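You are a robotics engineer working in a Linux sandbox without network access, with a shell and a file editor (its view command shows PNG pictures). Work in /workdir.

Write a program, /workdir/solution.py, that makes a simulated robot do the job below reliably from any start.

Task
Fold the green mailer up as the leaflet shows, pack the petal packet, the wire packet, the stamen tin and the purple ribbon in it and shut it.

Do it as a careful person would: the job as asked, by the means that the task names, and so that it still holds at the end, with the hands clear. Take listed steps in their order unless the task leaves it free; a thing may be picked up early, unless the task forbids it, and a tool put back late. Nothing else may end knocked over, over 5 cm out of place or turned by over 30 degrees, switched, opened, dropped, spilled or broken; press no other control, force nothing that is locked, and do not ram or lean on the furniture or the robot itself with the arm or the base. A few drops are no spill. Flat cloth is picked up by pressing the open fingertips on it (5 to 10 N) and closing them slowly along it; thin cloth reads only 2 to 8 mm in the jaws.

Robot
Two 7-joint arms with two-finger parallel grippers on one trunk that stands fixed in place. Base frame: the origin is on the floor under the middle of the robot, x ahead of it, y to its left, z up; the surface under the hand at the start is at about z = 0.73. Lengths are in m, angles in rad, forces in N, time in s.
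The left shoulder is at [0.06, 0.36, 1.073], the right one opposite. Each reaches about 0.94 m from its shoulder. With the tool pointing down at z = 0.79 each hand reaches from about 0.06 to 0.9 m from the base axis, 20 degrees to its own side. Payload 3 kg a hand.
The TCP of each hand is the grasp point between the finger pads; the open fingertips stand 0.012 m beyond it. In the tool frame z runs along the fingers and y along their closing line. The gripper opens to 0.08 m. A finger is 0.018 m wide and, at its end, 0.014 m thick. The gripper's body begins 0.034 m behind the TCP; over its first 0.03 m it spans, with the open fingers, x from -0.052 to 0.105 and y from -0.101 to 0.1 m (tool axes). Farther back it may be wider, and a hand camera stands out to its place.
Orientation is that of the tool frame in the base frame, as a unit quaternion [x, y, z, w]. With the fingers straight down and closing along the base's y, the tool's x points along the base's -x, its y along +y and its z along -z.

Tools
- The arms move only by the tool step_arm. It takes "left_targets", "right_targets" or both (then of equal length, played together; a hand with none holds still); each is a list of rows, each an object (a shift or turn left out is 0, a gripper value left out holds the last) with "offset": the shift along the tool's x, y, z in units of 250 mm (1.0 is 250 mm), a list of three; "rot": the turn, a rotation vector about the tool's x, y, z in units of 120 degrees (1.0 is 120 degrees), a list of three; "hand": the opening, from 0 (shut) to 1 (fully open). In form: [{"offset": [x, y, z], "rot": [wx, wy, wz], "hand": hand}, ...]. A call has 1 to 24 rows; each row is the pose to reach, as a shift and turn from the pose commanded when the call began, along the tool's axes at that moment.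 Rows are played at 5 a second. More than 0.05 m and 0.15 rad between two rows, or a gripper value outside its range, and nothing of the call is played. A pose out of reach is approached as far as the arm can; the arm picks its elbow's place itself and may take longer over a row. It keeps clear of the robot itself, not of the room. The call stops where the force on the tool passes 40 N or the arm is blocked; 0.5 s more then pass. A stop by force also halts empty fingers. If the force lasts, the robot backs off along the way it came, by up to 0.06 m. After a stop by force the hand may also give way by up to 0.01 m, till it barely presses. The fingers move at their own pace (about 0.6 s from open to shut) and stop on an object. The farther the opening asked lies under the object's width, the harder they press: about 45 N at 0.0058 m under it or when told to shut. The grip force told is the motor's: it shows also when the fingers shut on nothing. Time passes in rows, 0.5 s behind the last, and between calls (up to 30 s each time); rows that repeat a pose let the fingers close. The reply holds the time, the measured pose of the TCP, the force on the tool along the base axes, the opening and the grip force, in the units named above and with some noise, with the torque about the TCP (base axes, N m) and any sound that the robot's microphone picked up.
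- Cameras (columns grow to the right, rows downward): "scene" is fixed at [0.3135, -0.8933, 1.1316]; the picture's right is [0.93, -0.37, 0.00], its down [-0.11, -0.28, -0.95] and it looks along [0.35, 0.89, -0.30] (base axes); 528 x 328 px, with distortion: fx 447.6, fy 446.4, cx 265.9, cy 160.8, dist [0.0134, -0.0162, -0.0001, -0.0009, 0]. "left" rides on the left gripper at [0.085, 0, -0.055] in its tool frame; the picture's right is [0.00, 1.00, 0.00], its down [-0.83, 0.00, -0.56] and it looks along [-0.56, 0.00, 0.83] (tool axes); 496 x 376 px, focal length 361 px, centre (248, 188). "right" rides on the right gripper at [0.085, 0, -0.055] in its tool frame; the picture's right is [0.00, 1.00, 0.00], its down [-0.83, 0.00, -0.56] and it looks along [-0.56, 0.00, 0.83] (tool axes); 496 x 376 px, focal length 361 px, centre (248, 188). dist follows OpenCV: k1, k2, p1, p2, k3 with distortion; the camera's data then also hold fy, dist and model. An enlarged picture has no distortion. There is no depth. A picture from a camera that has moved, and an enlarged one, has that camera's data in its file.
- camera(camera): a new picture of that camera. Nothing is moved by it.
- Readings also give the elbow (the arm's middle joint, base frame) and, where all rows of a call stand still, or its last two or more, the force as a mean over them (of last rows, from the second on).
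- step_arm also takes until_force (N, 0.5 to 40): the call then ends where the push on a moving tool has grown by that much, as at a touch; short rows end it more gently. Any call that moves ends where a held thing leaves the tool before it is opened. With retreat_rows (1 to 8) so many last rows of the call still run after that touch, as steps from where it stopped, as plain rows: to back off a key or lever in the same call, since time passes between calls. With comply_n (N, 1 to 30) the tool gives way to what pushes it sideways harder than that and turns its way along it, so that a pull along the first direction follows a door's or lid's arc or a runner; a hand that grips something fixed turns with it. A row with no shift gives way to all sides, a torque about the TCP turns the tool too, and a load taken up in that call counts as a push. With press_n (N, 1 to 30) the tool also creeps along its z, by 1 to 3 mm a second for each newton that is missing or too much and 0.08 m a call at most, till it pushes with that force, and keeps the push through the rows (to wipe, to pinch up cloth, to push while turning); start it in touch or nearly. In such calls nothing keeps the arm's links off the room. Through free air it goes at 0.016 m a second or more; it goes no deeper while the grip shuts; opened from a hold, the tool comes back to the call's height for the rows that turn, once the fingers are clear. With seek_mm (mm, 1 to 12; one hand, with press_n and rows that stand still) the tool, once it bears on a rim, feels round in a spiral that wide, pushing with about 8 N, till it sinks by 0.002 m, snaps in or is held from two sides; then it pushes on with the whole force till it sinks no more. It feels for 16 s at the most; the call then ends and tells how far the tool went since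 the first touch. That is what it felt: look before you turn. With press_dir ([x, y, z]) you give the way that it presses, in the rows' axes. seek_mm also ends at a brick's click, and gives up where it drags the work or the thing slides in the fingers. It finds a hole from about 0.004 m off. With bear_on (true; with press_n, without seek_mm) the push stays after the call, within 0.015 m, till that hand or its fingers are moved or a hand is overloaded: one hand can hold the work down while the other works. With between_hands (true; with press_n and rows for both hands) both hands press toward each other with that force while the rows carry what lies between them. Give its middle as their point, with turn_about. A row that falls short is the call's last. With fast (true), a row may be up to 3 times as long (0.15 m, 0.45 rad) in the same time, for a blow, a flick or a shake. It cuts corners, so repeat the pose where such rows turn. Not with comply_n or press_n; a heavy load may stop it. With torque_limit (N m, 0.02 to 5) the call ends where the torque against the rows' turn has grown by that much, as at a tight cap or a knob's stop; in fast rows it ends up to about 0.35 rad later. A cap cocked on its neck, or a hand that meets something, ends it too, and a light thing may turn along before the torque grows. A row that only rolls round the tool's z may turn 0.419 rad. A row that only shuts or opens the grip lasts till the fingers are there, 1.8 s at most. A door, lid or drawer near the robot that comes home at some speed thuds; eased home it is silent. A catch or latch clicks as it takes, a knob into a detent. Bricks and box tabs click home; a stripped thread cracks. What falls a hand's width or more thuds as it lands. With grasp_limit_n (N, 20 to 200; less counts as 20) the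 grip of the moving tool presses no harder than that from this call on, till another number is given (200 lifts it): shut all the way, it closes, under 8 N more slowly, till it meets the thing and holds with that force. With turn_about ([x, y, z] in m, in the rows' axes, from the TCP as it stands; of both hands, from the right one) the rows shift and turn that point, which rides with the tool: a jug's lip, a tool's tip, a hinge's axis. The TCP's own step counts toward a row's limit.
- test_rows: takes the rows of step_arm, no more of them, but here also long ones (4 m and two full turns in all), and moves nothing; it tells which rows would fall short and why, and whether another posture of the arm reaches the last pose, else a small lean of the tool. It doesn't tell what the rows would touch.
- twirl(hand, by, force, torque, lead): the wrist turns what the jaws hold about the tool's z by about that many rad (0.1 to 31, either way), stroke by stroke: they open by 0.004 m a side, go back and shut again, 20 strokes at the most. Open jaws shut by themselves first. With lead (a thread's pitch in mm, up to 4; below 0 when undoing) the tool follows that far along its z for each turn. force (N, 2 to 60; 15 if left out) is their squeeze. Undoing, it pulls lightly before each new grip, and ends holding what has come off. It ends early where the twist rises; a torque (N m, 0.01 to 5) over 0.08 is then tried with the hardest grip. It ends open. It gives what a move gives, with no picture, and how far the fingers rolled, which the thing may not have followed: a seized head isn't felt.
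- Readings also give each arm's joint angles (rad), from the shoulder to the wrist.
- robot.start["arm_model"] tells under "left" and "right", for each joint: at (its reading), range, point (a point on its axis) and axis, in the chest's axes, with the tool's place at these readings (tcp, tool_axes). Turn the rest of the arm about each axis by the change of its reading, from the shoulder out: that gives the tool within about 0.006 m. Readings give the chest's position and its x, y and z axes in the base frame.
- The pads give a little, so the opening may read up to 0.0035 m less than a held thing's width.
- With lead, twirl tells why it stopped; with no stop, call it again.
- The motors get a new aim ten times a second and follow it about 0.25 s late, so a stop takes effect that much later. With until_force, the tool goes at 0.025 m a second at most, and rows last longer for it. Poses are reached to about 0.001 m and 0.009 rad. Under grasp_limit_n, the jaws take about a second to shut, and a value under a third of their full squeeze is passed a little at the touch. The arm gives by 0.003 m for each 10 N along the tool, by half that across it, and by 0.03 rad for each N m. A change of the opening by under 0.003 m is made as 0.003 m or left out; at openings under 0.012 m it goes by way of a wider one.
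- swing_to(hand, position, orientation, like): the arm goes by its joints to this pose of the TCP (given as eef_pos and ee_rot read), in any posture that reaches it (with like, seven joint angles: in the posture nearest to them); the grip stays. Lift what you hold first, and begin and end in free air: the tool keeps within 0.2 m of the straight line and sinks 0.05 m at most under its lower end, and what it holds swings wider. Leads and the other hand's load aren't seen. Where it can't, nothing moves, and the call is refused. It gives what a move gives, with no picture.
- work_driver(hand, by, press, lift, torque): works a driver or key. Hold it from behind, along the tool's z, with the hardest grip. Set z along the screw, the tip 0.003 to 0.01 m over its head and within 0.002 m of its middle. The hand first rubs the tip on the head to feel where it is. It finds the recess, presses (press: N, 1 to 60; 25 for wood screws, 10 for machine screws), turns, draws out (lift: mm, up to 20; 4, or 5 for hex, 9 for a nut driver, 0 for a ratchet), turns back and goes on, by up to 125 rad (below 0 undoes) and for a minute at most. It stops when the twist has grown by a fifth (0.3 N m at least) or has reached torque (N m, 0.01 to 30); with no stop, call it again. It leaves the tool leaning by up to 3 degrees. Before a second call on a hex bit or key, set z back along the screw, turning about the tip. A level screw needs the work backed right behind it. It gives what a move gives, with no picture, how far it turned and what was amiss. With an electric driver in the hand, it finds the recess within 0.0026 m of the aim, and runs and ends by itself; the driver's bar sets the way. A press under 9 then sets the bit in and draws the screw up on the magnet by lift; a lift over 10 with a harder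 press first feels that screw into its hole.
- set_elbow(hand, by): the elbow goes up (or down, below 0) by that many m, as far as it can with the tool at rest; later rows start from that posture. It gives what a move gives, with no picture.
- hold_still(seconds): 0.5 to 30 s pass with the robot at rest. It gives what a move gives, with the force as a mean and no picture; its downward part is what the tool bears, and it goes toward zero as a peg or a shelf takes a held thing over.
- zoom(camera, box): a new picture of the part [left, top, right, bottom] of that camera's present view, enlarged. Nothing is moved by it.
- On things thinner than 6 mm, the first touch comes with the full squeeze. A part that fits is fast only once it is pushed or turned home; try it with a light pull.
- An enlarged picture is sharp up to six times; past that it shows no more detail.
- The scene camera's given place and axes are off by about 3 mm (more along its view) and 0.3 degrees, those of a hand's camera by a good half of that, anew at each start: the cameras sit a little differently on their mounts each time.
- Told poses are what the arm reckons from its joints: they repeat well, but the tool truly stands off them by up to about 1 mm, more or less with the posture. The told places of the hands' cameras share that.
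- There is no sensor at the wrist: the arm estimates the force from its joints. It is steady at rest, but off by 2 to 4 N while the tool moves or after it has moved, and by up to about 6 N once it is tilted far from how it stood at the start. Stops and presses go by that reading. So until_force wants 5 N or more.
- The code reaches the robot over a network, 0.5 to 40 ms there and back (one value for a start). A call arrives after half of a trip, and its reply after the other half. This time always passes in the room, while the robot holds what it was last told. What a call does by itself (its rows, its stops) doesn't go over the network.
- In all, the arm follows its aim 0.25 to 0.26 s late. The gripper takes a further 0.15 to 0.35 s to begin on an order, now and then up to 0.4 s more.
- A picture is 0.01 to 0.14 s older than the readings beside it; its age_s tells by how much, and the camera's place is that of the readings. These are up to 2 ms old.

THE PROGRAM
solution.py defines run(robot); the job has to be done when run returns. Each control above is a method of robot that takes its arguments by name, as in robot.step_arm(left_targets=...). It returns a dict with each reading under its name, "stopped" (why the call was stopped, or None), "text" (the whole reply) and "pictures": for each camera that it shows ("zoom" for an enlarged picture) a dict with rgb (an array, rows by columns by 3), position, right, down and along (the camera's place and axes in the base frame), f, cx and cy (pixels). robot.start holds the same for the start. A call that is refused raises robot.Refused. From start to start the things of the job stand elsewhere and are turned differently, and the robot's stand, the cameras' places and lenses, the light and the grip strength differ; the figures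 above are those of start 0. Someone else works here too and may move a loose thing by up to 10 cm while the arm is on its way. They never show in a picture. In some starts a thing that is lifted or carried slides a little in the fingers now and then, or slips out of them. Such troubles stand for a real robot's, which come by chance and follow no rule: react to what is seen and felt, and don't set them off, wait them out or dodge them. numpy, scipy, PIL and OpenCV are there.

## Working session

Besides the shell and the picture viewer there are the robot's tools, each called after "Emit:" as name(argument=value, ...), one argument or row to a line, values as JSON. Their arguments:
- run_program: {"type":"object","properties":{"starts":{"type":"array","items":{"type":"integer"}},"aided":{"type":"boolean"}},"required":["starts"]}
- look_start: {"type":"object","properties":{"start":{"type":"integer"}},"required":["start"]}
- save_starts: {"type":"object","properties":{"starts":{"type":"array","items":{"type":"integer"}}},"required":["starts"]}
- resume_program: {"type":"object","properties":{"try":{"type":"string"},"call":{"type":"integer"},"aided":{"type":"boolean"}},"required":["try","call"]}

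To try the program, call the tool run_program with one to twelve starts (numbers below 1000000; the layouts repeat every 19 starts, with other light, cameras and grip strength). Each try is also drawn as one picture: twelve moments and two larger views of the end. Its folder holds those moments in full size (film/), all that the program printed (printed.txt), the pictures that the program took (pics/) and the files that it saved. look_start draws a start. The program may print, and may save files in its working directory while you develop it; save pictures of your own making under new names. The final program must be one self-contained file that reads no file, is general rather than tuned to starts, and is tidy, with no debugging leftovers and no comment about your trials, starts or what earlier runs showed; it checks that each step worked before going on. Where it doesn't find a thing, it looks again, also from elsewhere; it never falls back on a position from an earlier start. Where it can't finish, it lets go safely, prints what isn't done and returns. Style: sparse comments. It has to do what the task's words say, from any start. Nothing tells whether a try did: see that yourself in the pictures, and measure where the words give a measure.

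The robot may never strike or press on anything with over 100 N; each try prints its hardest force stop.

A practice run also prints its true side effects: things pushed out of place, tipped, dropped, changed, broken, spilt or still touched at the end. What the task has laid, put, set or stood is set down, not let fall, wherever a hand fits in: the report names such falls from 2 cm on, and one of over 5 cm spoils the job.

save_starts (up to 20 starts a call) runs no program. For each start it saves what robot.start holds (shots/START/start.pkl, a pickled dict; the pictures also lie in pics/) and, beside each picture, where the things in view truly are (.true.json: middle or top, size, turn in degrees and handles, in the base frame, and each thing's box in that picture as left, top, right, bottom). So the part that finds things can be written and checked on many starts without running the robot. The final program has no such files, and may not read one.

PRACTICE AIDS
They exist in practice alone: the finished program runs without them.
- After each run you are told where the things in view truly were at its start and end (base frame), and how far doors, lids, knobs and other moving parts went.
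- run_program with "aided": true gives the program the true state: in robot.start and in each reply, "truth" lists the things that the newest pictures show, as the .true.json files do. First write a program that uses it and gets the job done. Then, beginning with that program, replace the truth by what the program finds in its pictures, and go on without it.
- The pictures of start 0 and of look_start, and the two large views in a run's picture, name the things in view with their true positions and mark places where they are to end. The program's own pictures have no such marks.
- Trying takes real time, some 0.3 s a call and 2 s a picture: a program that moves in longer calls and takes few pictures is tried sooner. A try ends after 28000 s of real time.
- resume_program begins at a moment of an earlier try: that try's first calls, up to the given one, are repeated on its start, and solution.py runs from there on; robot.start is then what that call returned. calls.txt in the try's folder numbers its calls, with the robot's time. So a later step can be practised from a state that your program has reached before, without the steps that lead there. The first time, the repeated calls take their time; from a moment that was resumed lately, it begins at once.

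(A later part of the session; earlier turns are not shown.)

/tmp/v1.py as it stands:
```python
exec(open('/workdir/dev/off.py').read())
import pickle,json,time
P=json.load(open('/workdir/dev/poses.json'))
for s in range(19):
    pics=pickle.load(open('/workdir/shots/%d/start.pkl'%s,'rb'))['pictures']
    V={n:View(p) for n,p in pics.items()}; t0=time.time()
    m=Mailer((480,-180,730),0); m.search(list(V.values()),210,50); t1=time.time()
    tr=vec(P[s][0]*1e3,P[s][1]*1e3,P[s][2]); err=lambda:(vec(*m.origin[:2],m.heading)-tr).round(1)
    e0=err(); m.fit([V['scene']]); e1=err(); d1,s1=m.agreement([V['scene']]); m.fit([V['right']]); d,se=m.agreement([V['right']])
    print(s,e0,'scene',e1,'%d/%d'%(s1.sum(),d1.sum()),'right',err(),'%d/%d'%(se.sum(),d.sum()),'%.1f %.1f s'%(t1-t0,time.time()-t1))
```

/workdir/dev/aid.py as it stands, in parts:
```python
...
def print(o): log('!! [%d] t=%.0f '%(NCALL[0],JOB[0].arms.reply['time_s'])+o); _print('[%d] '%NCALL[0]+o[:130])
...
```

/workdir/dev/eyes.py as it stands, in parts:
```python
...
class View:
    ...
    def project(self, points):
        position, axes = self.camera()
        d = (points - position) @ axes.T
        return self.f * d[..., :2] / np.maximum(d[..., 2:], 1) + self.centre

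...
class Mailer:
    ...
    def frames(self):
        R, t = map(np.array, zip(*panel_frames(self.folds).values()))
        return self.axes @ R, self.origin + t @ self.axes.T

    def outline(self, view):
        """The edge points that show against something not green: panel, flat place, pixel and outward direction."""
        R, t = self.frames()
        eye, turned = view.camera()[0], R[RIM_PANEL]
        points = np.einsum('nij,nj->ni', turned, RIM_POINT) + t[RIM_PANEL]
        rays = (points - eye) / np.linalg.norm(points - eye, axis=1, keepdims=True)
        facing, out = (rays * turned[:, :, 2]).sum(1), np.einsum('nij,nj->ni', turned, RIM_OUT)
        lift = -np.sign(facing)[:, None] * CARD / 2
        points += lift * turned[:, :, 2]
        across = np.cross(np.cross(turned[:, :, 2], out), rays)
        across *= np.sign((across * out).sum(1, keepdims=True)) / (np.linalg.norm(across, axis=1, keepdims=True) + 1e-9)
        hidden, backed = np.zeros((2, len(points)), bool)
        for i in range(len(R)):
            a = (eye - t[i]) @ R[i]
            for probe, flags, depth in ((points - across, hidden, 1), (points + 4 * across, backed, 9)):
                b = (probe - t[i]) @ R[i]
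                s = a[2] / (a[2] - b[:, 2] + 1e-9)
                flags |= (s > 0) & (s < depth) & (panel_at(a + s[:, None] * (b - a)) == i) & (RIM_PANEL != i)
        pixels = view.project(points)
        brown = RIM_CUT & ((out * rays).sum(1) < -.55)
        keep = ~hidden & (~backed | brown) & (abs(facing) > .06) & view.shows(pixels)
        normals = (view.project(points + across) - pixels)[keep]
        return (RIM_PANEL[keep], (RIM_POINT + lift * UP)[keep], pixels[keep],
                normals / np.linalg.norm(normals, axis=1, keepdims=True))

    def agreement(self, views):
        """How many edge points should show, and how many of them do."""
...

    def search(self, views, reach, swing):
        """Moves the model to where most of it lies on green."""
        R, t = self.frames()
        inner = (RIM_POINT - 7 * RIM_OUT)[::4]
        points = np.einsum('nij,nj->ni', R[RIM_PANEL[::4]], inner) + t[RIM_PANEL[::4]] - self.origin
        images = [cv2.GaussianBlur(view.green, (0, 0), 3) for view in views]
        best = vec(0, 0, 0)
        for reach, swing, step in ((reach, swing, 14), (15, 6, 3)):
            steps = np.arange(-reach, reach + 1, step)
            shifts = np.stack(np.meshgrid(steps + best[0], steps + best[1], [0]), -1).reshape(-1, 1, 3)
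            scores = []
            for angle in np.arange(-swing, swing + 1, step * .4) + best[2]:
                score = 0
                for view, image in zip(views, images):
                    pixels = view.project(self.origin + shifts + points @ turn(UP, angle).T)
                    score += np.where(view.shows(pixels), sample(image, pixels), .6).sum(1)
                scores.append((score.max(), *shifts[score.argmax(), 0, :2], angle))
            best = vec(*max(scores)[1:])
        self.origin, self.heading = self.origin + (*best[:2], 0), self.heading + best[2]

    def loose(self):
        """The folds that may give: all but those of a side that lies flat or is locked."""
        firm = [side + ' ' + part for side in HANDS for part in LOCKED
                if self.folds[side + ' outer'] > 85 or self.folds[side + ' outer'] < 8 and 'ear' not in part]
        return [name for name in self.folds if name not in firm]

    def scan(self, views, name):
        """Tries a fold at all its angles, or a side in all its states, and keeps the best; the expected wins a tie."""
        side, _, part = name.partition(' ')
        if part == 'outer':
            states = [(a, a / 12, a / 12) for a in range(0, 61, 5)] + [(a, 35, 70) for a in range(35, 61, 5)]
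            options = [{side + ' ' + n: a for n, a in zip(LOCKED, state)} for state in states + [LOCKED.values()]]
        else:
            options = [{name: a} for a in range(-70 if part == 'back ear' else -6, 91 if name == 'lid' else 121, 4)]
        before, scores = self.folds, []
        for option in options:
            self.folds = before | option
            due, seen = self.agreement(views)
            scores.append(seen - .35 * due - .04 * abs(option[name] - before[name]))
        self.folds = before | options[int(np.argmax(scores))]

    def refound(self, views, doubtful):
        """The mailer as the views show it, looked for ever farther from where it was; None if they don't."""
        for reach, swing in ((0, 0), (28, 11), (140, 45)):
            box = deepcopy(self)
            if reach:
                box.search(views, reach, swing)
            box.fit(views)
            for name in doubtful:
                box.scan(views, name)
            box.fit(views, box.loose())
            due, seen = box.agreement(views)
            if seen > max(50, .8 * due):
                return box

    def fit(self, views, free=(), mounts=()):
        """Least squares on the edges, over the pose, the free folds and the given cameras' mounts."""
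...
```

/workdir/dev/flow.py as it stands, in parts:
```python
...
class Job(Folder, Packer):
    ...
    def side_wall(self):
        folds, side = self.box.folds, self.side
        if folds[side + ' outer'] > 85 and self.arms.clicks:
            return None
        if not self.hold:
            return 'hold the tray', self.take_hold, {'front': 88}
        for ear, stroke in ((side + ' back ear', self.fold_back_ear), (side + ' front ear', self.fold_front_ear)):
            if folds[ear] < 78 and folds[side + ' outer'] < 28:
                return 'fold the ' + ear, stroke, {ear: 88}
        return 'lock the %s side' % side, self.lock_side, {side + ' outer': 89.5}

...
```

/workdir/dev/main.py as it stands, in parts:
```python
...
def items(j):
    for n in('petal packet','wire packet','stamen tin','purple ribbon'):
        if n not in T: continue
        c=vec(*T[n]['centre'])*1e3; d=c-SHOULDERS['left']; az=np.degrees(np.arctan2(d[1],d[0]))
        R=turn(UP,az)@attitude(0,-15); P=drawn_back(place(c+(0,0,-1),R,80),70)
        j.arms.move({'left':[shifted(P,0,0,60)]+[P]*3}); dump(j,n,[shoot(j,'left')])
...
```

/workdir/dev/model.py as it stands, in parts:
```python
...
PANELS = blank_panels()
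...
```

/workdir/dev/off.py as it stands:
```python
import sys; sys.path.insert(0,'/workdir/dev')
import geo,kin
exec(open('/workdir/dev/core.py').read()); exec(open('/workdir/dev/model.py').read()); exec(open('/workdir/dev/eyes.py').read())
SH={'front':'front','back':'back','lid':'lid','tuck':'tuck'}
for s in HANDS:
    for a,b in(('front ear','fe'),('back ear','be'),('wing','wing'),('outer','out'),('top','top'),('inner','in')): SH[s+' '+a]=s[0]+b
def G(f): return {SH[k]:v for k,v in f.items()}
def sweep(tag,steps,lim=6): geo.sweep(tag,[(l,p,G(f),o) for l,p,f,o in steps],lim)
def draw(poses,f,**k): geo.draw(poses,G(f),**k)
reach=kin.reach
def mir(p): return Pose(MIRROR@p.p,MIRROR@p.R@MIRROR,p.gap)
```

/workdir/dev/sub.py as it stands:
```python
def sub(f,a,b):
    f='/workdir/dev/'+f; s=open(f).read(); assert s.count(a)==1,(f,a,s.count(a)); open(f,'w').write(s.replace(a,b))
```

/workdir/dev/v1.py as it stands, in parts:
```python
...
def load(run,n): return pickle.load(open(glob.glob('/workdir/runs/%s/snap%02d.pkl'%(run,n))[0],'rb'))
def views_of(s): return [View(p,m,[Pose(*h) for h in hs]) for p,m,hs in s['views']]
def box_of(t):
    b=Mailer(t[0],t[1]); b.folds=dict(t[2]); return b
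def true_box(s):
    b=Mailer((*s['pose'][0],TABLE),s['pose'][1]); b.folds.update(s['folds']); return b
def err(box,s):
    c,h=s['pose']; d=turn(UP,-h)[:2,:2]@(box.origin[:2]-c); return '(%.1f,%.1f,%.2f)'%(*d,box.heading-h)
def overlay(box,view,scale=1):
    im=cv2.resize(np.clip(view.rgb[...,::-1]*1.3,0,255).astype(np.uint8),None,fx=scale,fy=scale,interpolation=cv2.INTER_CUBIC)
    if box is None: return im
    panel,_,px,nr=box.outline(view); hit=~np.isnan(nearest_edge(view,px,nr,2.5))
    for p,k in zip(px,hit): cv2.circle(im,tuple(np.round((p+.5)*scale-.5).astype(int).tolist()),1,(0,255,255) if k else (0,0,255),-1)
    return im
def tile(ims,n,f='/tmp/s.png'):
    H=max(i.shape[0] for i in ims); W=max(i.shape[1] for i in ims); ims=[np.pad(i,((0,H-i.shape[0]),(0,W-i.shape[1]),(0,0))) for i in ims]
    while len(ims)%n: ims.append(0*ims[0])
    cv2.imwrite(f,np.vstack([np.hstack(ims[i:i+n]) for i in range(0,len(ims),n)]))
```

View /tmp/s.png

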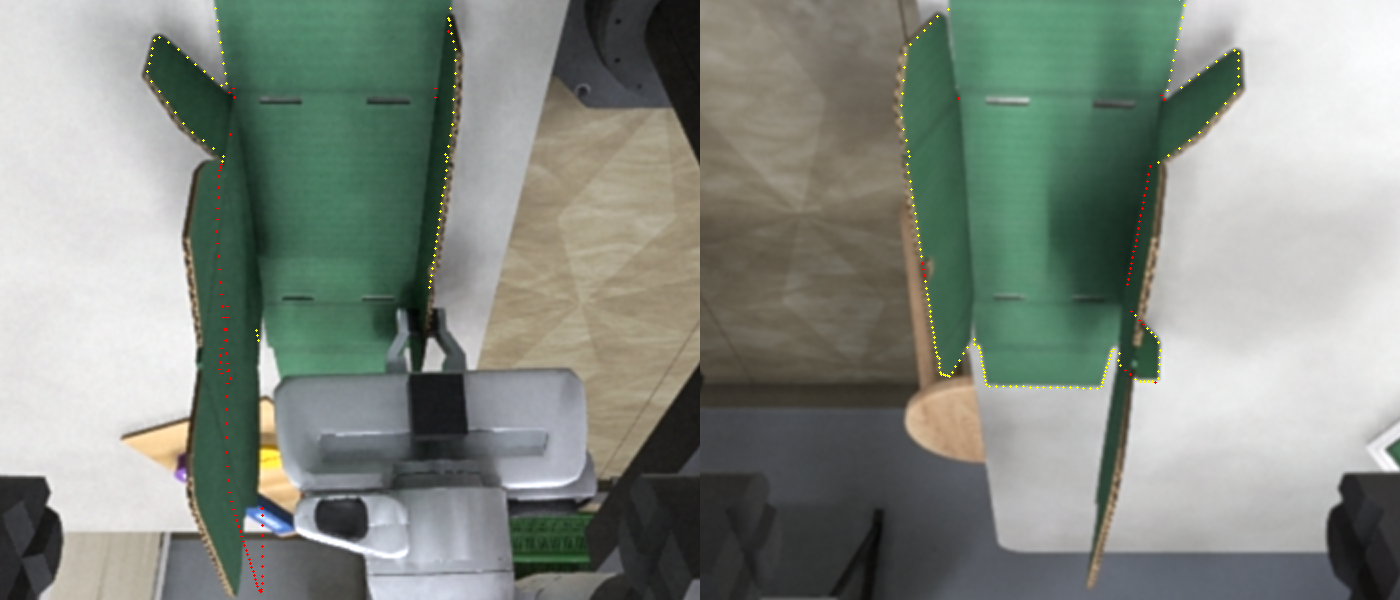

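```bash
cd /workdir; cp dev/eyes.py /tmp/eyes_edge.py; python3 - <<'E'
exec(open('/workdir/dev/sub.py').read())
sub('eyes.py','''    def search(self, views, reach, swing):''','''    def mismatch(self, views):
        """How many pixels are green outside the model, or not green inside it."""
        total, outlines = 0, [panel.outline @ R[:, :2].T + t for panel, R, t in zip(PANELS.values(), *self.frames())]
        for view in views:
            covered = np.zeros_like(view.clear)
            for outline in outlines:
                cv2.fillPoly(covered, [(view.project(outline) * 8).astype(np.int32)], 1, shift=3)
            total += (abs(covered - view.green) * view.clear).sum()
        return total

    def search(self, views, reach, swing):''')
sub('eyes.py','''        before, scores = self.folds, []
        for option in options:
            self.folds = before | option
            due, seen = self.agreement(views)
            scores.append(seen - .35 * due - .04 * abs(option[name] - before[name]))
        self.folds = before | options[int(np.argmax(scores))]
''','''        before, costs = self.folds, []
        for option in options:
            self.folds = before | option
            costs.append(self.mismatch(views) + 2 * abs(option[name] - before[name]))
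        self.folds = before | options[int(np.argmin(costs))]
''')
E
cat > dev/v4.py <<'E'
# replay all looks of some runs: v4.py GLOB [GLOB...]
exec(open('/workdir/dev/v1.py').read())
from multiprocessing import Pool
def short(n): return ''.join(w[0] for w in n.split()) if ' ' in n else n
def one(f):
    s=pickle.load(open(f,'rb'))
    if s['tag']!='look' or s['pose'][0] is None: return
    v=views_of(s); p=box_of(s['prior']); t0=time.time(); b=p.refound(v,s['doubtful']); tag=f.split('/')[-2]+':'+f.split('snap')[1][:-4]
    if b is None: return tag+' LOST',time.time()-t0
    bad=['%s:%.0f/%.0f'%(short(n),b.folds[n],a) for n,a in s['folds'].items() if s['live'][n] and abs(a-b.folds[n])>7]
    e=eval(err(b,s))
    return (tag+' '+str(e)+' '+' '.join(bad) if bad or max(map(abs,e[:2]))>3 or abs(e[2])>1 else ''),time.time()-t0
if __name__=='__main__':
    fs=sorted(f for g in sys.argv[1:] for f in glob.glob('/workdir/runs/%s*/snap*.pkl'%g))
    cv2.setNumThreads(1); r=[x for x in Pool(8).map(one,fs,1) if x]
    print(len(r),'looks, mean %.2f s'%np.mean([t for _,t in r])); print('\n'.join(x for x,_ in r if x))
E
nproc; OMP_NUM_THREADS=1 OPENBLAS_NUM_THREADS=1 timeout 550 python3 dev/v4.py 079 080
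```

```text
2
265 looks, mean 0.75 s
079_start25:01 (-1.5, 3.8, 0.18) 
079_start30:12 LOST
080_start20:17 LOST
080_start25:01 (-1.6, 3.7, 0.17) 
080_start35:15 LOST
```

```bash
cd /workdir; head -80 runs/079_start30/log.txt | grep -E "LOOK|^==|^!!" | cut -c1-150; cat > /tmp/a.py <<'E'
exec(open('/workdir/dev/v1.py').read())
ims=[]
for r,n in (('079_start30',12),):
    s=load(r,n); v=views_of(s); p=box_of(s['prior']); t=true_box(s); print(s['got'] is None,s['doubtful'],{k:(round(p.folds[k]),round(a)) for k,a in t.folds.items() if abs(a-p.folds[k])>4},err(p,s))
    t.fit(v); print(t.agreement(v)); p.fit(v); p.fit(v,p.loose()); print(p.agreement(v))
    ims+=[overlay(t,x,1.5) for x in v]
tile(ims,2)
E
python3 /tmp/a.py
```

```text
[4] LOOK 01 447/498 (582,-261,-34.7)  err(2.3,-1.0,0.2) 
[18] LOOK 02 500/512 (582,-260,-34.7)  err(1.2,-0.7,0.2) 
== [18] t=20 lift the front wall
[34] LOOK 11 495/505 (585,-262,-34.5) front=15 err(1.0,-0.4,0.1) 
== [34] t=46 fold the front wall
[49] LOOK 12 438/498 (586,-263,-35.1) front=76 err(0.8,-0.4,0.2) 
== [49] t=76 crease the back wall
[70] LOOK 13 443/459 (515,-250,-0.0) front=32 back=52 err(0.8,-1.2,0.4) 
== [70] t=124 fold the front wall
[83] LOOK 14 433/458 (517,-250,-1.2) front=83 err(0.5,-1.4,-0.2) 
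== [83] t=152 fold the back wall
False ['front'] {} (-0.3,-0.5,0.90)
(462, np.int64(439))
(547, np.int64(435))
```

View /tmp/s.png

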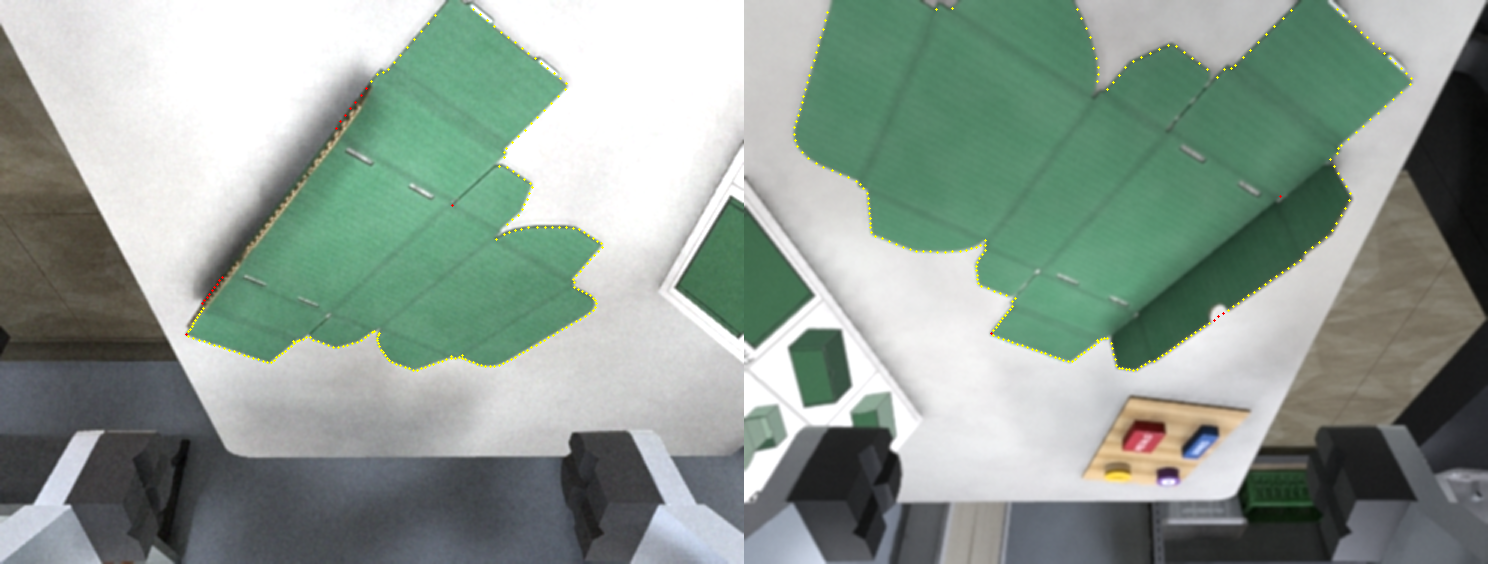

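```bash
cd /workdir; python3 - <<'E'
exec(open('/workdir/dev/sub.py').read())
sub('eyes.py',"(abs(facing) > .06)","(abs(facing) > .11)")
sub('eyes.py',"max(50, .8 * due)","max(45, .77 * due)")
sub('flow.py',"self.take_hold, {'front': 88}","self.take_hold, {'front': 88, 'back': folds['back']}")
E
OMP_NUM_THREADS=1 OPENBLAS_NUM_THREADS=1 timeout 550 python3 dev/v4.py 079_start30 080_start[23][05]; dev/b
```

```text
140 looks, mean 0.70 s
080_start20:17 (3.6, 2.5, -0.92) lbe:-53/-39
080_start25:01 (-1.6, 3.7, 0.17) 
```

Emit:
run_program(
  starts=[19,21,22,24,26,28,29,31,32,33],
  aided=true,
)

```text
start 19: the program ran to its end; ended at 665 s after 346 calls; force stops 0; side effects: none; picture: runs/081_start19/film.png
truly, at the start (base frame, m): green mailer middle [0.522, -0.161, 0.731], turned -87.0 degrees; petal packet middle [0.67, 0.237, 0.745], turned 120.0 degrees; green mailer inside top [0.526, -0.161, 0.733], turned -87.0 degrees; wire packet middle [0.743, 0.28, 0.744], turned 120.0 degrees; stamen tin middle [0.741, 0.117, 0.745], turned 30.0 degrees; purple ribbon middle [0.814, 0.16, 0.745], turned -150.0 degrees; green mailer left inner wall middle [0.511, 0.028, 0.731], turned to 0.0 degrees (shut 90.0, open 0.0); green mailer left wall top middle [0.513, -0.004, 0.731], turned to 0.0 degrees (shut 90.0, open 0.0); green mailer right back ear middle [0.613, -0.273, 0.731], turned to 0.0 degrees (shut 90.0, open 0.0); green mailer right lid wing middle [0.698, -0.257, 0.731], turned to 0.0 degrees (shut 90.0, open 0.0); green mailer back wall middle [0.608, -0.156, 0.731], turned to -0.0 degrees (shut 90.0, open 0.0); parts board middle [0.734, 0.206, 0.733], turned 30.0 degrees; green mailer left outer wall middle [0.515,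 -0.036, 0.731], turned to -0.0 degrees (shut 90.0, open 0.0); green mailer lid middle [0.691, -0.151, 0.731], turned to -0.0 degrees (shut 90.0, open 0.0); green mailer right outer wall middle [0.529, -0.286, 0.731], turned to -0.0 degrees (shut 90.0, open 0.0); green mailer right wall top middle [0.531, -0.318, 0.731], turned to 0.0 degrees (shut 90.0, open 0.0)
truly, at the end (base frame, m): green mailer right wall top middle [0.508, -0.307, 0.79], turned to 86.8 degrees (shut 90.0, open 0.0); green mailer left wall top middle [0.531, -0.123, 0.789], turned to 93.8 degrees (shut 90.0, open 0.0); green mailer right outer wall middle [0.508, -0.31, 0.761], turned to 89.5 degrees (shut 90.0, open 0.0); green mailer right lid wing middle [0.509, -0.297, 0.768], turned to 93.8 degrees (shut 90.0, open 0.0); green mailer left outer wall middle [0.532, -0.119, 0.761], turned to 89.5 degrees (shut 90.0, open 0.0); green mailer left lid wing middle [0.53, -0.132, 0.768], turned to 93.9 degrees (shut 90.0, open 0.0); green mailer right inner wall middle [0.509, -0.303, 0.761], turned to 92.5 degrees (shut 90.0, open 0.0); green mailer left inner wall middle [0.531, -0.126, 0.761], turned to 85.5 degrees (shut 90.0, open 0.0); green mailer lid middle [0.52, -0.215, 0.789], turned to 89.5 degrees (shut 90.0, open 0.0); green mailer tuck flap middle [0.466, -0.208, 0.763], turned to 90.1 degrees (shut 90.0, open 0.0); green mailer back wall middle [0.575, -0.222, 0.761], turned to 91.1 degrees (shut 90.0, open 0.0); green mailer front wall middle [0.463, -0.208, 0.76], turned to 89.3 degrees (shut 90.0, open 0.0); parts board middle [0.734, 0.206, 0.733], turned 30.0 degrees
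truly, parts that move: green mailer left inner wall turns from 90 (shut) to 0 (open) degrees: 0 at the start, 0 to 107.1 on the way, 85.5 at the end; green mailer left wall top turns from 90 (shut) to 0 (open) degrees: 0 at the start, -0.5 to 98.2 on the way, 93.8 at the end; green mailer right back ear turns from 90 (shut) to 0 (open) degrees: 0 at the start, -71.3 to 152.1 on the way, 89.5 at the end; green mailer right lid wing turns from 90 (shut) to 0 (open) degrees: 0 at the start, 0 to 159.9 on the way, 93.8 at the end; green mailer back wall turns from 90 (shut) to 0 (open) degrees: -0 at the start, -0 to 160.1 on the way, 91.1 at the end; green mailer left outer wall turns from 90 (shut) to 0 (open) degrees: -0 at the start, -0 to 90.4 on the way, 89.5 at the end; green mailer lid turns from 90 (shut) to 0 (open) degrees: -0 at the start, -4.7 to 89.5 on the way, 89.5 at the end; green mailer right outer wall turns from 90 (shut) to 0 (open) degrees: -0 at the start, -0 to 90.4 on the way, 89.5 at the end
[248] trying to pack the stamen tin: an arm cannot follow its way
[346] The mailer is folded, packed and shut.

start 21: the program ran to its end; ended at 678 s after 361 calls; force stops 1, the hardest at 40 N; side effects: none; picture: runs/081_start21/film.png
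truly, at the start (base frame, m): green mailer middle [0.447, -0.167, 0.731], turned -120.0 degrees; petal packet middle [0.627, 0.223, 0.745], turned -23.0 degrees; green mailer inside top [0.451, -0.169, 0.733], turned -120.0 degrees; wire packet middle [0.594, 0.145, 0.744], turned -23.0 degrees; stamen tin middle [0.498, 0.278, 0.745], turned -113.0 degrees; purple ribbon middle [0.465, 0.199, 0.745], turned 67.0 degrees; green mailer lid middle [0.594, -0.251, 0.731], turned to -0.0 degrees (shut 90.0, open 0.0); green mailer back wall middle [0.521, -0.209, 0.731], turned to -0.0 degrees (shut 90.0, open 0.0); green mailer tuck flap middle [0.664, -0.291, 0.731], turned to -0.0 degrees (shut 90.0, open 0.0); green mailer right lid wing middle [0.542, -0.343, 0.731], turned to 0.0 degrees (shut 90.0, open 0.0); green mailer left lid wing middle [0.647, -0.16, 0.731], turned to 0.0 degrees (shut 90.0, open 0.0); green mailer right back ear middle [0.462, -0.311, 0.731], turned to 0.0 degrees (shut 90.0, open 0.0); green mailer left back ear middle [0.578, -0.107, 0.731], turned to 0.0 degrees (shut 90.0, open 0.0); parts board middle [0.557, 0.21, 0.733], turned -113.0 degrees; green mailer right outer wall middle [0.385, -0.275, 0.731], turned to -0.0 degrees (shut 90.0, open 0.0); green mailer left outer wall middle [0.509, -0.058, 0.731], turned to -0.0 degrees (shut 90.0, open 0.0)
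truly, at the end (base frame, m): green mailer right wall top middle [0.511, -0.312, 0.79], turned to 87.0 degrees (shut 90.0, open 0.0); green mailer left wall top middle [0.509, -0.127, 0.789], turned to 94.9 degrees (shut 90.0, open 0.0); green mailer right outer wall middle [0.511, -0.315, 0.761], turned to 89.5 degrees (shut 90.0, open 0.0); green mailer right lid wing middle [0.51, -0.301, 0.768], turned to 96.1 degrees (shut 90.0, open 0.0); green mailer left outer wall middle [0.509, -0.123, 0.761], turned to 89.6 degrees (shut 90.0, open 0.0); green mailer left lid wing middle [0.509, -0.136, 0.768], turned to 93.5 degrees (shut 90.0, open 0.0); green mailer right inner wall middle [0.511, -0.308, 0.761], turned to 92.2 degrees (shut 90.0, open 0.0); green mailer left inner wall middle [0.509, -0.13, 0.76], turned to 85.4 degrees (shut 90.0, open 0.0); green mailer lid middle [0.51, -0.219, 0.789], turned to 89.5 degrees (shut 90.0, open 0.0); parts board middle [0.557, 0.21, 0.733], turned -113.0 degrees; green mailer tuck flap middle [0.456, -0.22, 0.763], turned to 90.1 degrees (shut 90.0, open 0.0); green mailer front wall middle [0.453, -0.22, 0.76], turned to 89.2 degrees (shut 90.0, open 0.0); green mailer back wall middle [0.566, -0.219, 0.761], turned to 91.2 degrees (shut 90.0, open 0.0)
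truly, parts that move: green mailer lid turns from 90 (shut) to 0 (open) degrees: -0 at the start, -5 to 89.5 on the way, 89.5 at the end; green mailer back wall turns from 90 (shut) to 0 (open) degrees: -0 at the start, -0 to 160.5 on the way, 91.2 at the end; green mailer tuck flap turns from 90 (shut) to 0 (open) degrees: -0 at the start, -0 to 106 on the way, 90.1 at the end; green mailer right lid wing turns from 90 (shut) to 0 (open) degrees: 0 at the start, 0 to 161.8 on the way, 96.1 at the end; green mailer left lid wing turns from 90 (shut) to 0 (open) degrees: 0 at the start, 0 to 161.8 on the way, 93.5 at the end; green mailer right back ear turns from 90 (shut) to 0 (open) degrees: 0 at the start, -72.6 to 152.6 on the way, 89.5 at the end; green mailer left back ear turns from 90 (shut) to 0 (open) degrees: 0 at the start, -72.6 to 155.7 on the way, 89.5 at the end; green mailer right outer wall turns from 90 (shut) to 0 (open) degrees: -0 at the start, -0 to 90.3 on the way, 89.5 at the end
[30] trying to lift the front wall: a hand was stopped: stopped in row 4 (left hand): the force on the tool passed its limit at 40 N (t
[274] trying to pack the purple ribbon: an arm cannot follow its way
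[361] The mailer is folded, packed and shut.

start 22: the program ran to its end; ended at 675 s after 354 calls; force stops 0; side effects: none; picture: runs/081_start22/film.png
truly, at the start (base frame, m): green mailer middle [0.59, -0.29, 0.731], turned -105.0 degrees; petal packet middle [0.742, 0.116, 0.745], turned -96.0 degrees; green mailer inside top [0.594, -0.291, 0.733], turned -105.0 degrees; wire packet middle [0.657, 0.125, 0.744], turned -96.0 degrees; stamen tin middle [0.755, 0.256, 0.745], turned 174.0 degrees; purple ribbon middle [0.671, 0.264, 0.745], turned -6.0 degrees; green mailer left outer wall middle [0.621, -0.169, 0.731], turned to -0.0 degrees (shut 90.0, open 0.0); green mailer left back ear middle [0.701, -0.198, 0.731], turned to 0.0 degrees (shut 90.0, open 0.0); green mailer back wall middle [0.673, -0.311, 0.731], turned to -0.0 degrees (shut 90.0, open 0.0); green mailer left wall top middle [0.63, -0.137, 0.731], turned to 0.0 degrees (shut 90.0, open 0.0); parts board middle [0.708, 0.18, 0.733], turned 174.0 degrees; green mailer left inner wall middle [0.638, -0.107, 0.731], turned to 0.0 degrees (shut 90.0, open 0.0); green mailer left front ear middle [0.538, -0.155, 0.731], turned to -0.0 degrees (shut 90.0, open 0.0); green mailer front wall middle [0.507, -0.268, 0.731], turned to 0.0 degrees (shut 90.0, open 0.0); green mailer left lid wing middle [0.781, -0.23, 0.731], turned to 0.0 degrees (shut 90.0, open 0.0); green mailer lid middle [0.754, -0.333, 0.731], turned to -0.0 degrees (shut 90.0, open 0.0)
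truly, at the end (base frame, m): green mailer middle [0.537, -0.221, 0.731], turned -91.0 degrees; green mailer right wall top middle [0.536, -0.314, 0.79], turned to 86.5 degrees (shut 90.0, open 0.0); green mailer left wall top middle [0.538, -0.129, 0.789], turned to 93.6 degrees (shut 90.0, open 0.0); green mailer right outer wall middle [0.536, -0.317, 0.761], turned to 89.5 degrees (shut 90.0, open 0.0); green mailer left outer wall middle [0.538, -0.125, 0.761], turned to 89.5 degrees (shut 90.0, open 0.0); green mailer left lid wing middle [0.538, -0.137, 0.767], turned to 91.2 degrees (shut 90.0, open 0.0); green mailer right lid wing middle [0.536, -0.303, 0.767], turned to 96.2 degrees (shut 90.0, open 0.0); green mailer right inner wall middle [0.536, -0.31, 0.761], turned to 92.8 degrees (shut 90.0, open 0.0); green mailer left inner wall middle [0.538, -0.132, 0.761], turned to 85.7 degrees (shut 90.0, open 0.0); green mailer lid middle [0.537, -0.221, 0.788], turned to 90.2 degrees (shut 90.0, open 0.0); green mailer tuck flap middle [0.483, -0.221, 0.761], turned to 89.4 degrees (shut 90.0, open 0.0); green mailer back wall middle [0.593, -0.222, 0.761], turned to 91.2 degrees (shut 90.0, open 0.0); green mailer front wall middle [0.48, -0.221, 0.76], turned to 89.2 degrees (shut 90.0, open 0.0); parts board middle [0.708, 0.18, 0.733], turned 174.0 degrees
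truly, parts that move: green mailer left outer wall turns from 90 (shut) to 0 (open) degrees: -0 at the start, -0 to 90.4 on the way, 89.5 at the end; green mailer left back ear turns from 90 (shut) to 0 (open) degrees: 0 at the start, -70.2 to 154.9 on the way, 89.5 at the end; green mailer back wall turns from 90 (shut) to 0 (open) degrees: -0 at the start, -0 to 159.7 on the way, 91.2 at the end; green mailer left wall top turns from 90 (shut) to 0 (open) degrees: 0 at the start, -0.5 to 98.3 on the way, 93.6 at the end; green mailer left inner wall turns from 90 (shut) to 0 (open) degrees: 0 at the start, 0 to 109 on the way, 85.7 at the end; green mailer left front ear turns from 90 (shut) to 0 (open) degrees: -0 at the start, -16.1 to 149.1 on the way, 89.5 at the end; green mailer front wall turns from 90 (shut) to 0 (open) degrees: 0 at the start, -1.9 to 142.2 on the way, 89.2 at the end; green mailer left lid wing turns from 90 (shut) to 0 (open) degrees: 0 at the start, 0 to 160 on the way, 91.2 at the end
[255] trying to pack the stamen tin: a hand was stopped: stopped in row 4 (left hand): the held thing left the tool; the commanded pose 
[354] The mailer is folded, packed and shut.

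start 24: the program ran to its end; ended at 819 s after 451 calls; force stops 1, the hardest at 40 N; side effects: parcel left roll is still touched; picture: runs/081_start24/film.png
truly, at the start (base frame, m): green mailer middle [0.388, -0.149, 0.731], turned -107.0 degrees; petal packet middle [0.581, 0.179, 0.745], turned -94.0 degrees; green mailer inside top [0.392, -0.15, 0.733], turned -107.0 degrees; wire packet middle [0.496, 0.185, 0.744], turned -94.0 degrees; stamen tin middle [0.59, 0.319, 0.745], turned 176.0 degrees; purple ribbon middle [0.505, 0.324, 0.745], turned -4.0 degrees; green mailer left back ear middle [0.503, -0.062, 0.731], turned to 0.0 degrees (shut 90.0, open 0.0); green mailer left outer wall middle [0.425, -0.029, 0.731], turned to -0.0 degrees (shut 90.0, open 0.0); green mailer left wall top middle [0.435, 0.002, 0.731], turned to 0.0 degrees (shut 90.0, open 0.0); green mailer left inner wall middle [0.444, 0.032, 0.731], turned to 0.0 degrees (shut 90.0, open 0.0); green mailer left lid wing middle [0.582, -0.098, 0.731], turned to 0.0 degrees (shut 90.0, open 0.0); green mailer back wall middle [0.47, -0.174, 0.731], turned to -0.0 degrees (shut 90.0, open 0.0); green mailer lid middle [0.55, -0.199, 0.731], turned to -0.0 degrees (shut 90.0, open 0.0); green mailer left front ear middle [0.343, -0.012, 0.731], turned to -0.0 degrees (shut 90.0, open 0.0); parts board middle [0.545, 0.241, 0.733], turned 176.0 degrees; green mailer front wall middle [0.307, -0.123, 0.731], turned to 0.0 degrees (shut 90.0, open 0.0)
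truly, at the end (base frame, m): green mailer left wall top middle [0.508, -0.123, 0.789], turned to 94.3 degrees (shut 90.0, open 0.0); green mailer left lid wing middle [0.508, -0.133, 0.767], turned to 96.0 degrees (shut 90.0, open 0.0); green mailer left outer wall middle [0.508, -0.119, 0.761], turned to 90.4 degrees (shut 90.0, open 0.0); green mailer left inner wall middle [0.508, -0.126, 0.76], turned to 85.7 degrees (shut 90.0, open 0.0); green mailer lid middle [0.508, -0.215, 0.788], turned to 90.0 degrees (shut 90.0, open 0.0); green mailer tuck flap middle [0.453, -0.215, 0.762], turned to 89.6 degrees (shut 90.0, open 0.0); green mailer front wall middle [0.45, -0.215, 0.76], turned to 89.2 degrees (shut 90.0, open 0.0); green mailer back wall middle [0.563, -0.215, 0.761], turned to 91.1 degrees (shut 90.0, open 0.0); green mailer right lid wing middle [0.507, -0.298, 0.767], turned to 94.4 degrees (shut 90.0, open 0.0); green mailer right inner wall middle [0.507, -0.304, 0.762], turned to 93.5 degrees (shut 90.0, open 0.0); green mailer right wall top middle [0.507, -0.308, 0.79], turned to 85.7 degrees (shut 90.0, open 0.0); green mailer right outer wall middle [0.507, -0.311, 0.761], turned to 89.5 degrees (shut 90.0, open 0.0); leaflet middle [0.795, -0.075, 0.863], turned -80.0 degrees; parts board middle [0.545, 0.241, 0.733], turned 176.0 degrees
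truly, parts that move: green mailer left back ear turns from 90 (shut) to 0 (open) degrees: 0 at the start, -72.6 to 154.3 on the way, 90 at the end; green mailer left outer wall turns from 90 (shut) to 0 (open) degrees: -0 at the start, -0 to 90.5 on the way, 90.4 at the end; green mailer left wall top turns from 90 (shut) to 0 (open) degrees: 0 at the start, -0.5 to 98.1 on the way, 94.3 at the end; green mailer left inner wall turns from 90 (shut) to 0 (open) degrees: 0 at the start, 0 to 105.8 on the way, 85.7 at the end; green mailer left lid wing turns from 90 (shut) to 0 (open) degrees: 0 at the start, 0 to 161.6 on the way, 96 at the end; green mailer back wall turns from 90 (shut) to 0 (open) degrees: -0 at the start, -0 to 160.5 on the way, 91.1 at the end; green mailer lid turns from 90 (shut) to 0 (open) degrees: -0 at the start, -4.5 to 90 on the way, 90 at the end; green mailer left front ear turns from 90 (shut) to 0 (open) degrees: -0 at the start, -16.7 to 150.8 on the way, 90.1 at the end
[61] trying to lift the front wall: a hand was stopped: stopped in row 1 (left hand): the force on the tool passed its limit at 40 N (t
[269] trying to pack the wire packet: a hand was stopped: stopped in row 3 (left hand): the held thing left the tool; the commanded pose
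[315] trying to pack the stamen tin: an arm cannot follow its way
[361] trying to pack the purple ribbon: an arm cannot follow its way
[451] The mailer is folded, packed and shut.

start 26: the program ran to its end; ended at 717 s after 380 calls; force stops 2, the hardest at 40 N; side effects: parcel left roll is still touched; picture: runs/081_start26/film.png
truly, at the start (base frame, m): green mailer middle [0.493, -0.231, 0.731], turned -109.0 degrees; petal packet middle [0.599, 0.181, 0.745], turned 164.0 degrees; green mailer inside top [0.497, -0.232, 0.733], turned -109.0 degrees; wire packet middle [0.623, 0.262, 0.744], turned 164.0 degrees; stamen tin middle [0.734, 0.141, 0.745], turned 74.0 degrees; purple ribbon middle [0.757, 0.223, 0.745], turned -106.0 degrees; green mailer back wall middle [0.574, -0.259, 0.731], turned to -0.0 degrees (shut 90.0, open 0.0); green mailer right back ear middle [0.533, -0.369, 0.731], turned to 0.0 degrees (shut 90.0, open 0.0); green mailer lid middle [0.653, -0.287, 0.731], turned to -0.0 degrees (shut 90.0, open 0.0); green mailer right outer wall middle [0.452, -0.349, 0.731], turned to -0.0 degrees (shut 90.0, open 0.0); green mailer left back ear middle [0.612, -0.148, 0.731], turned to 0.0 degrees (shut 90.0, open 0.0); green mailer front wall middle [0.413, -0.202, 0.731], turned to 0.0 degrees (shut 90.0, open 0.0); green mailer right lid wing middle [0.619, -0.387, 0.731], turned to 0.0 degrees (shut 90.0, open 0.0); green mailer left outer wall middle [0.535, -0.113, 0.731], turned to -0.0 degrees (shut 90.0, open 0.0); green mailer right wall top middle [0.441, -0.379, 0.731], turned to 0.0 degrees (shut 90.0, open 0.0); green mailer left lid wing middle [0.689, -0.188, 0.731], turned to 0.0 degrees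 (shut 90.0, open 0.0)
truly, at the end (base frame, m): green mailer left wall top middle [0.514, -0.127, 0.789], turned to 94.0 degrees (shut 90.0, open 0.0); green mailer left lid wing middle [0.514, -0.136, 0.767], turned to 94.7 degrees (shut 90.0, open 0.0); green mailer left outer wall middle [0.514, -0.123, 0.761], turned to 90.4 degrees (shut 90.0, open 0.0); green mailer left inner wall middle [0.514, -0.13, 0.76], turned to 85.9 degrees (shut 90.0, open 0.0); green mailer lid middle [0.514, -0.219, 0.789], turned to 89.8 degrees (shut 90.0, open 0.0); green mailer back wall middle [0.569, -0.219, 0.761], turned to 91.1 degrees (shut 90.0, open 0.0); green mailer tuck flap middle [0.459, -0.218, 0.762], turned to 89.8 degrees (shut 90.0, open 0.0); green mailer front wall middle [0.456, -0.218, 0.76], turned to 89.2 degrees (shut 90.0, open 0.0); green mailer right lid wing middle [0.513, -0.301, 0.767], turned to 95.6 degrees (shut 90.0, open 0.0); green mailer right inner wall middle [0.513, -0.307, 0.761], turned to 92.3 degrees (shut 90.0, open 0.0); green mailer right wall top middle [0.513, -0.311, 0.79], turned to 86.9 degrees (shut 90.0, open 0.0); green mailer right outer wall middle [0.513, -0.315, 0.761], turned to 89.5 degrees (shut 90.0, open 0.0); parts board middle [0.668, 0.202, 0.733], turned 74.0 degrees; leaflet middle [0.922, -0.218, 0.863], turned -73.0 degrees
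truly, parts that move: green mailer back wall turns from 90 (shut) to 0 (open) degrees: -0 at the start, -0 to 159.7 on the way, 91.1 at the end; green mailer right back ear turns from 90 (shut) to 0 (open) degrees: 0 at the start, -70.2 to 156.2 on the way, 89.5 at the end; green mailer lid turns from 90 (shut) to 0 (open) degrees: -0 at the start, -4.6 to 89.8 on the way, 89.8 at the end; green mailer right outer wall turns from 90 (shut) to 0 (open) degrees: -0 at the start, -0 to 90.1 on the way, 89.5 at the end; green mailer left back ear turns from 90 (shut) to 0 (open) degrees: 0 at the start, -70.2 to 157.9 on the way, 90 at the end; green mailer front wall turns from 90 (shut) to 0 (open) degrees: 0 at the start, -3 to 141.9 on the way, 89.2 at the end; green mailer right lid wing turns from 90 (shut) to 0 (open) degrees: 0 at the start, 0 to 161 on the way, 95.6 at the end; green mailer left outer wall turns from 90 (shut) to 0 (open) degrees: -0 at the start, -0 to 90.4 on the way, 90.4 at the end
[29] trying to lift the front wall: a hand was stopped: stopped in row 6 (left hand): the force on the tool passed its limit at 40 N (t
[42] trying to lift the front wall: a hand was stopped: stopped in row 1 (right hand): the force on the tool passed its limit at 40 N (
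[293] trying to pack the purple ribbon: an arm cannot follow its way
[380] The mailer is folded, packed and shut.

start 28: the program ran to its end; ended at 716 s after 388 calls; force stops 0; side effects: none; picture: runs/081_start28/film.png
truly, at the start (base frame, m): green mailer middle [0.544, -0.238, 0.731], turned -83.0 degrees; petal packet middle [0.519, 0.257, 0.745], turned 108.0 degrees; green mailer inside top [0.547, -0.237, 0.733], turned -83.0 degrees; wire packet middle [0.6, 0.282, 0.744], turned 108.0 degrees; stamen tin middle [0.561, 0.123, 0.745], turned 18.0 degrees; purple ribbon middle [0.642, 0.149, 0.745], turned -162.0 degrees; green mailer left outer wall middle [0.527, -0.114, 0.731], turned to -0.0 degrees (shut 90.0, open 0.0); green mailer left front ear middle [0.445, -0.132, 0.731], turned to -0.0 degrees (shut 90.0, open 0.0); green mailer left wall top middle [0.523, -0.082, 0.731], turned to 0.0 degrees (shut 90.0, open 0.0); green mailer front wall middle [0.459, -0.249, 0.731], turned to 0.0 degrees (shut 90.0, open 0.0); green mailer left back ear middle [0.612, -0.111, 0.731], turned to 0.0 degrees (shut 90.0, open 0.0); green mailer left inner wall middle [0.519, -0.05, 0.731], turned to 0.0 degrees (shut 90.0, open 0.0); green mailer back wall middle [0.628, -0.227, 0.731], turned to -0.0 degrees (shut 90.0, open 0.0); green mailer left lid wing middle [0.699, -0.111, 0.731], turned to 0.0 degrees (shut 90.0, open 0.0); green mailer lid middle [0.712, -0.216, 0.731], turned to -0.0 degrees (shut 90.0, open 0.0); green mailer right outer wall middle [0.56, -0.362, 0.731], turned to -0.0 degrees (shut 90.0, open 0.0)
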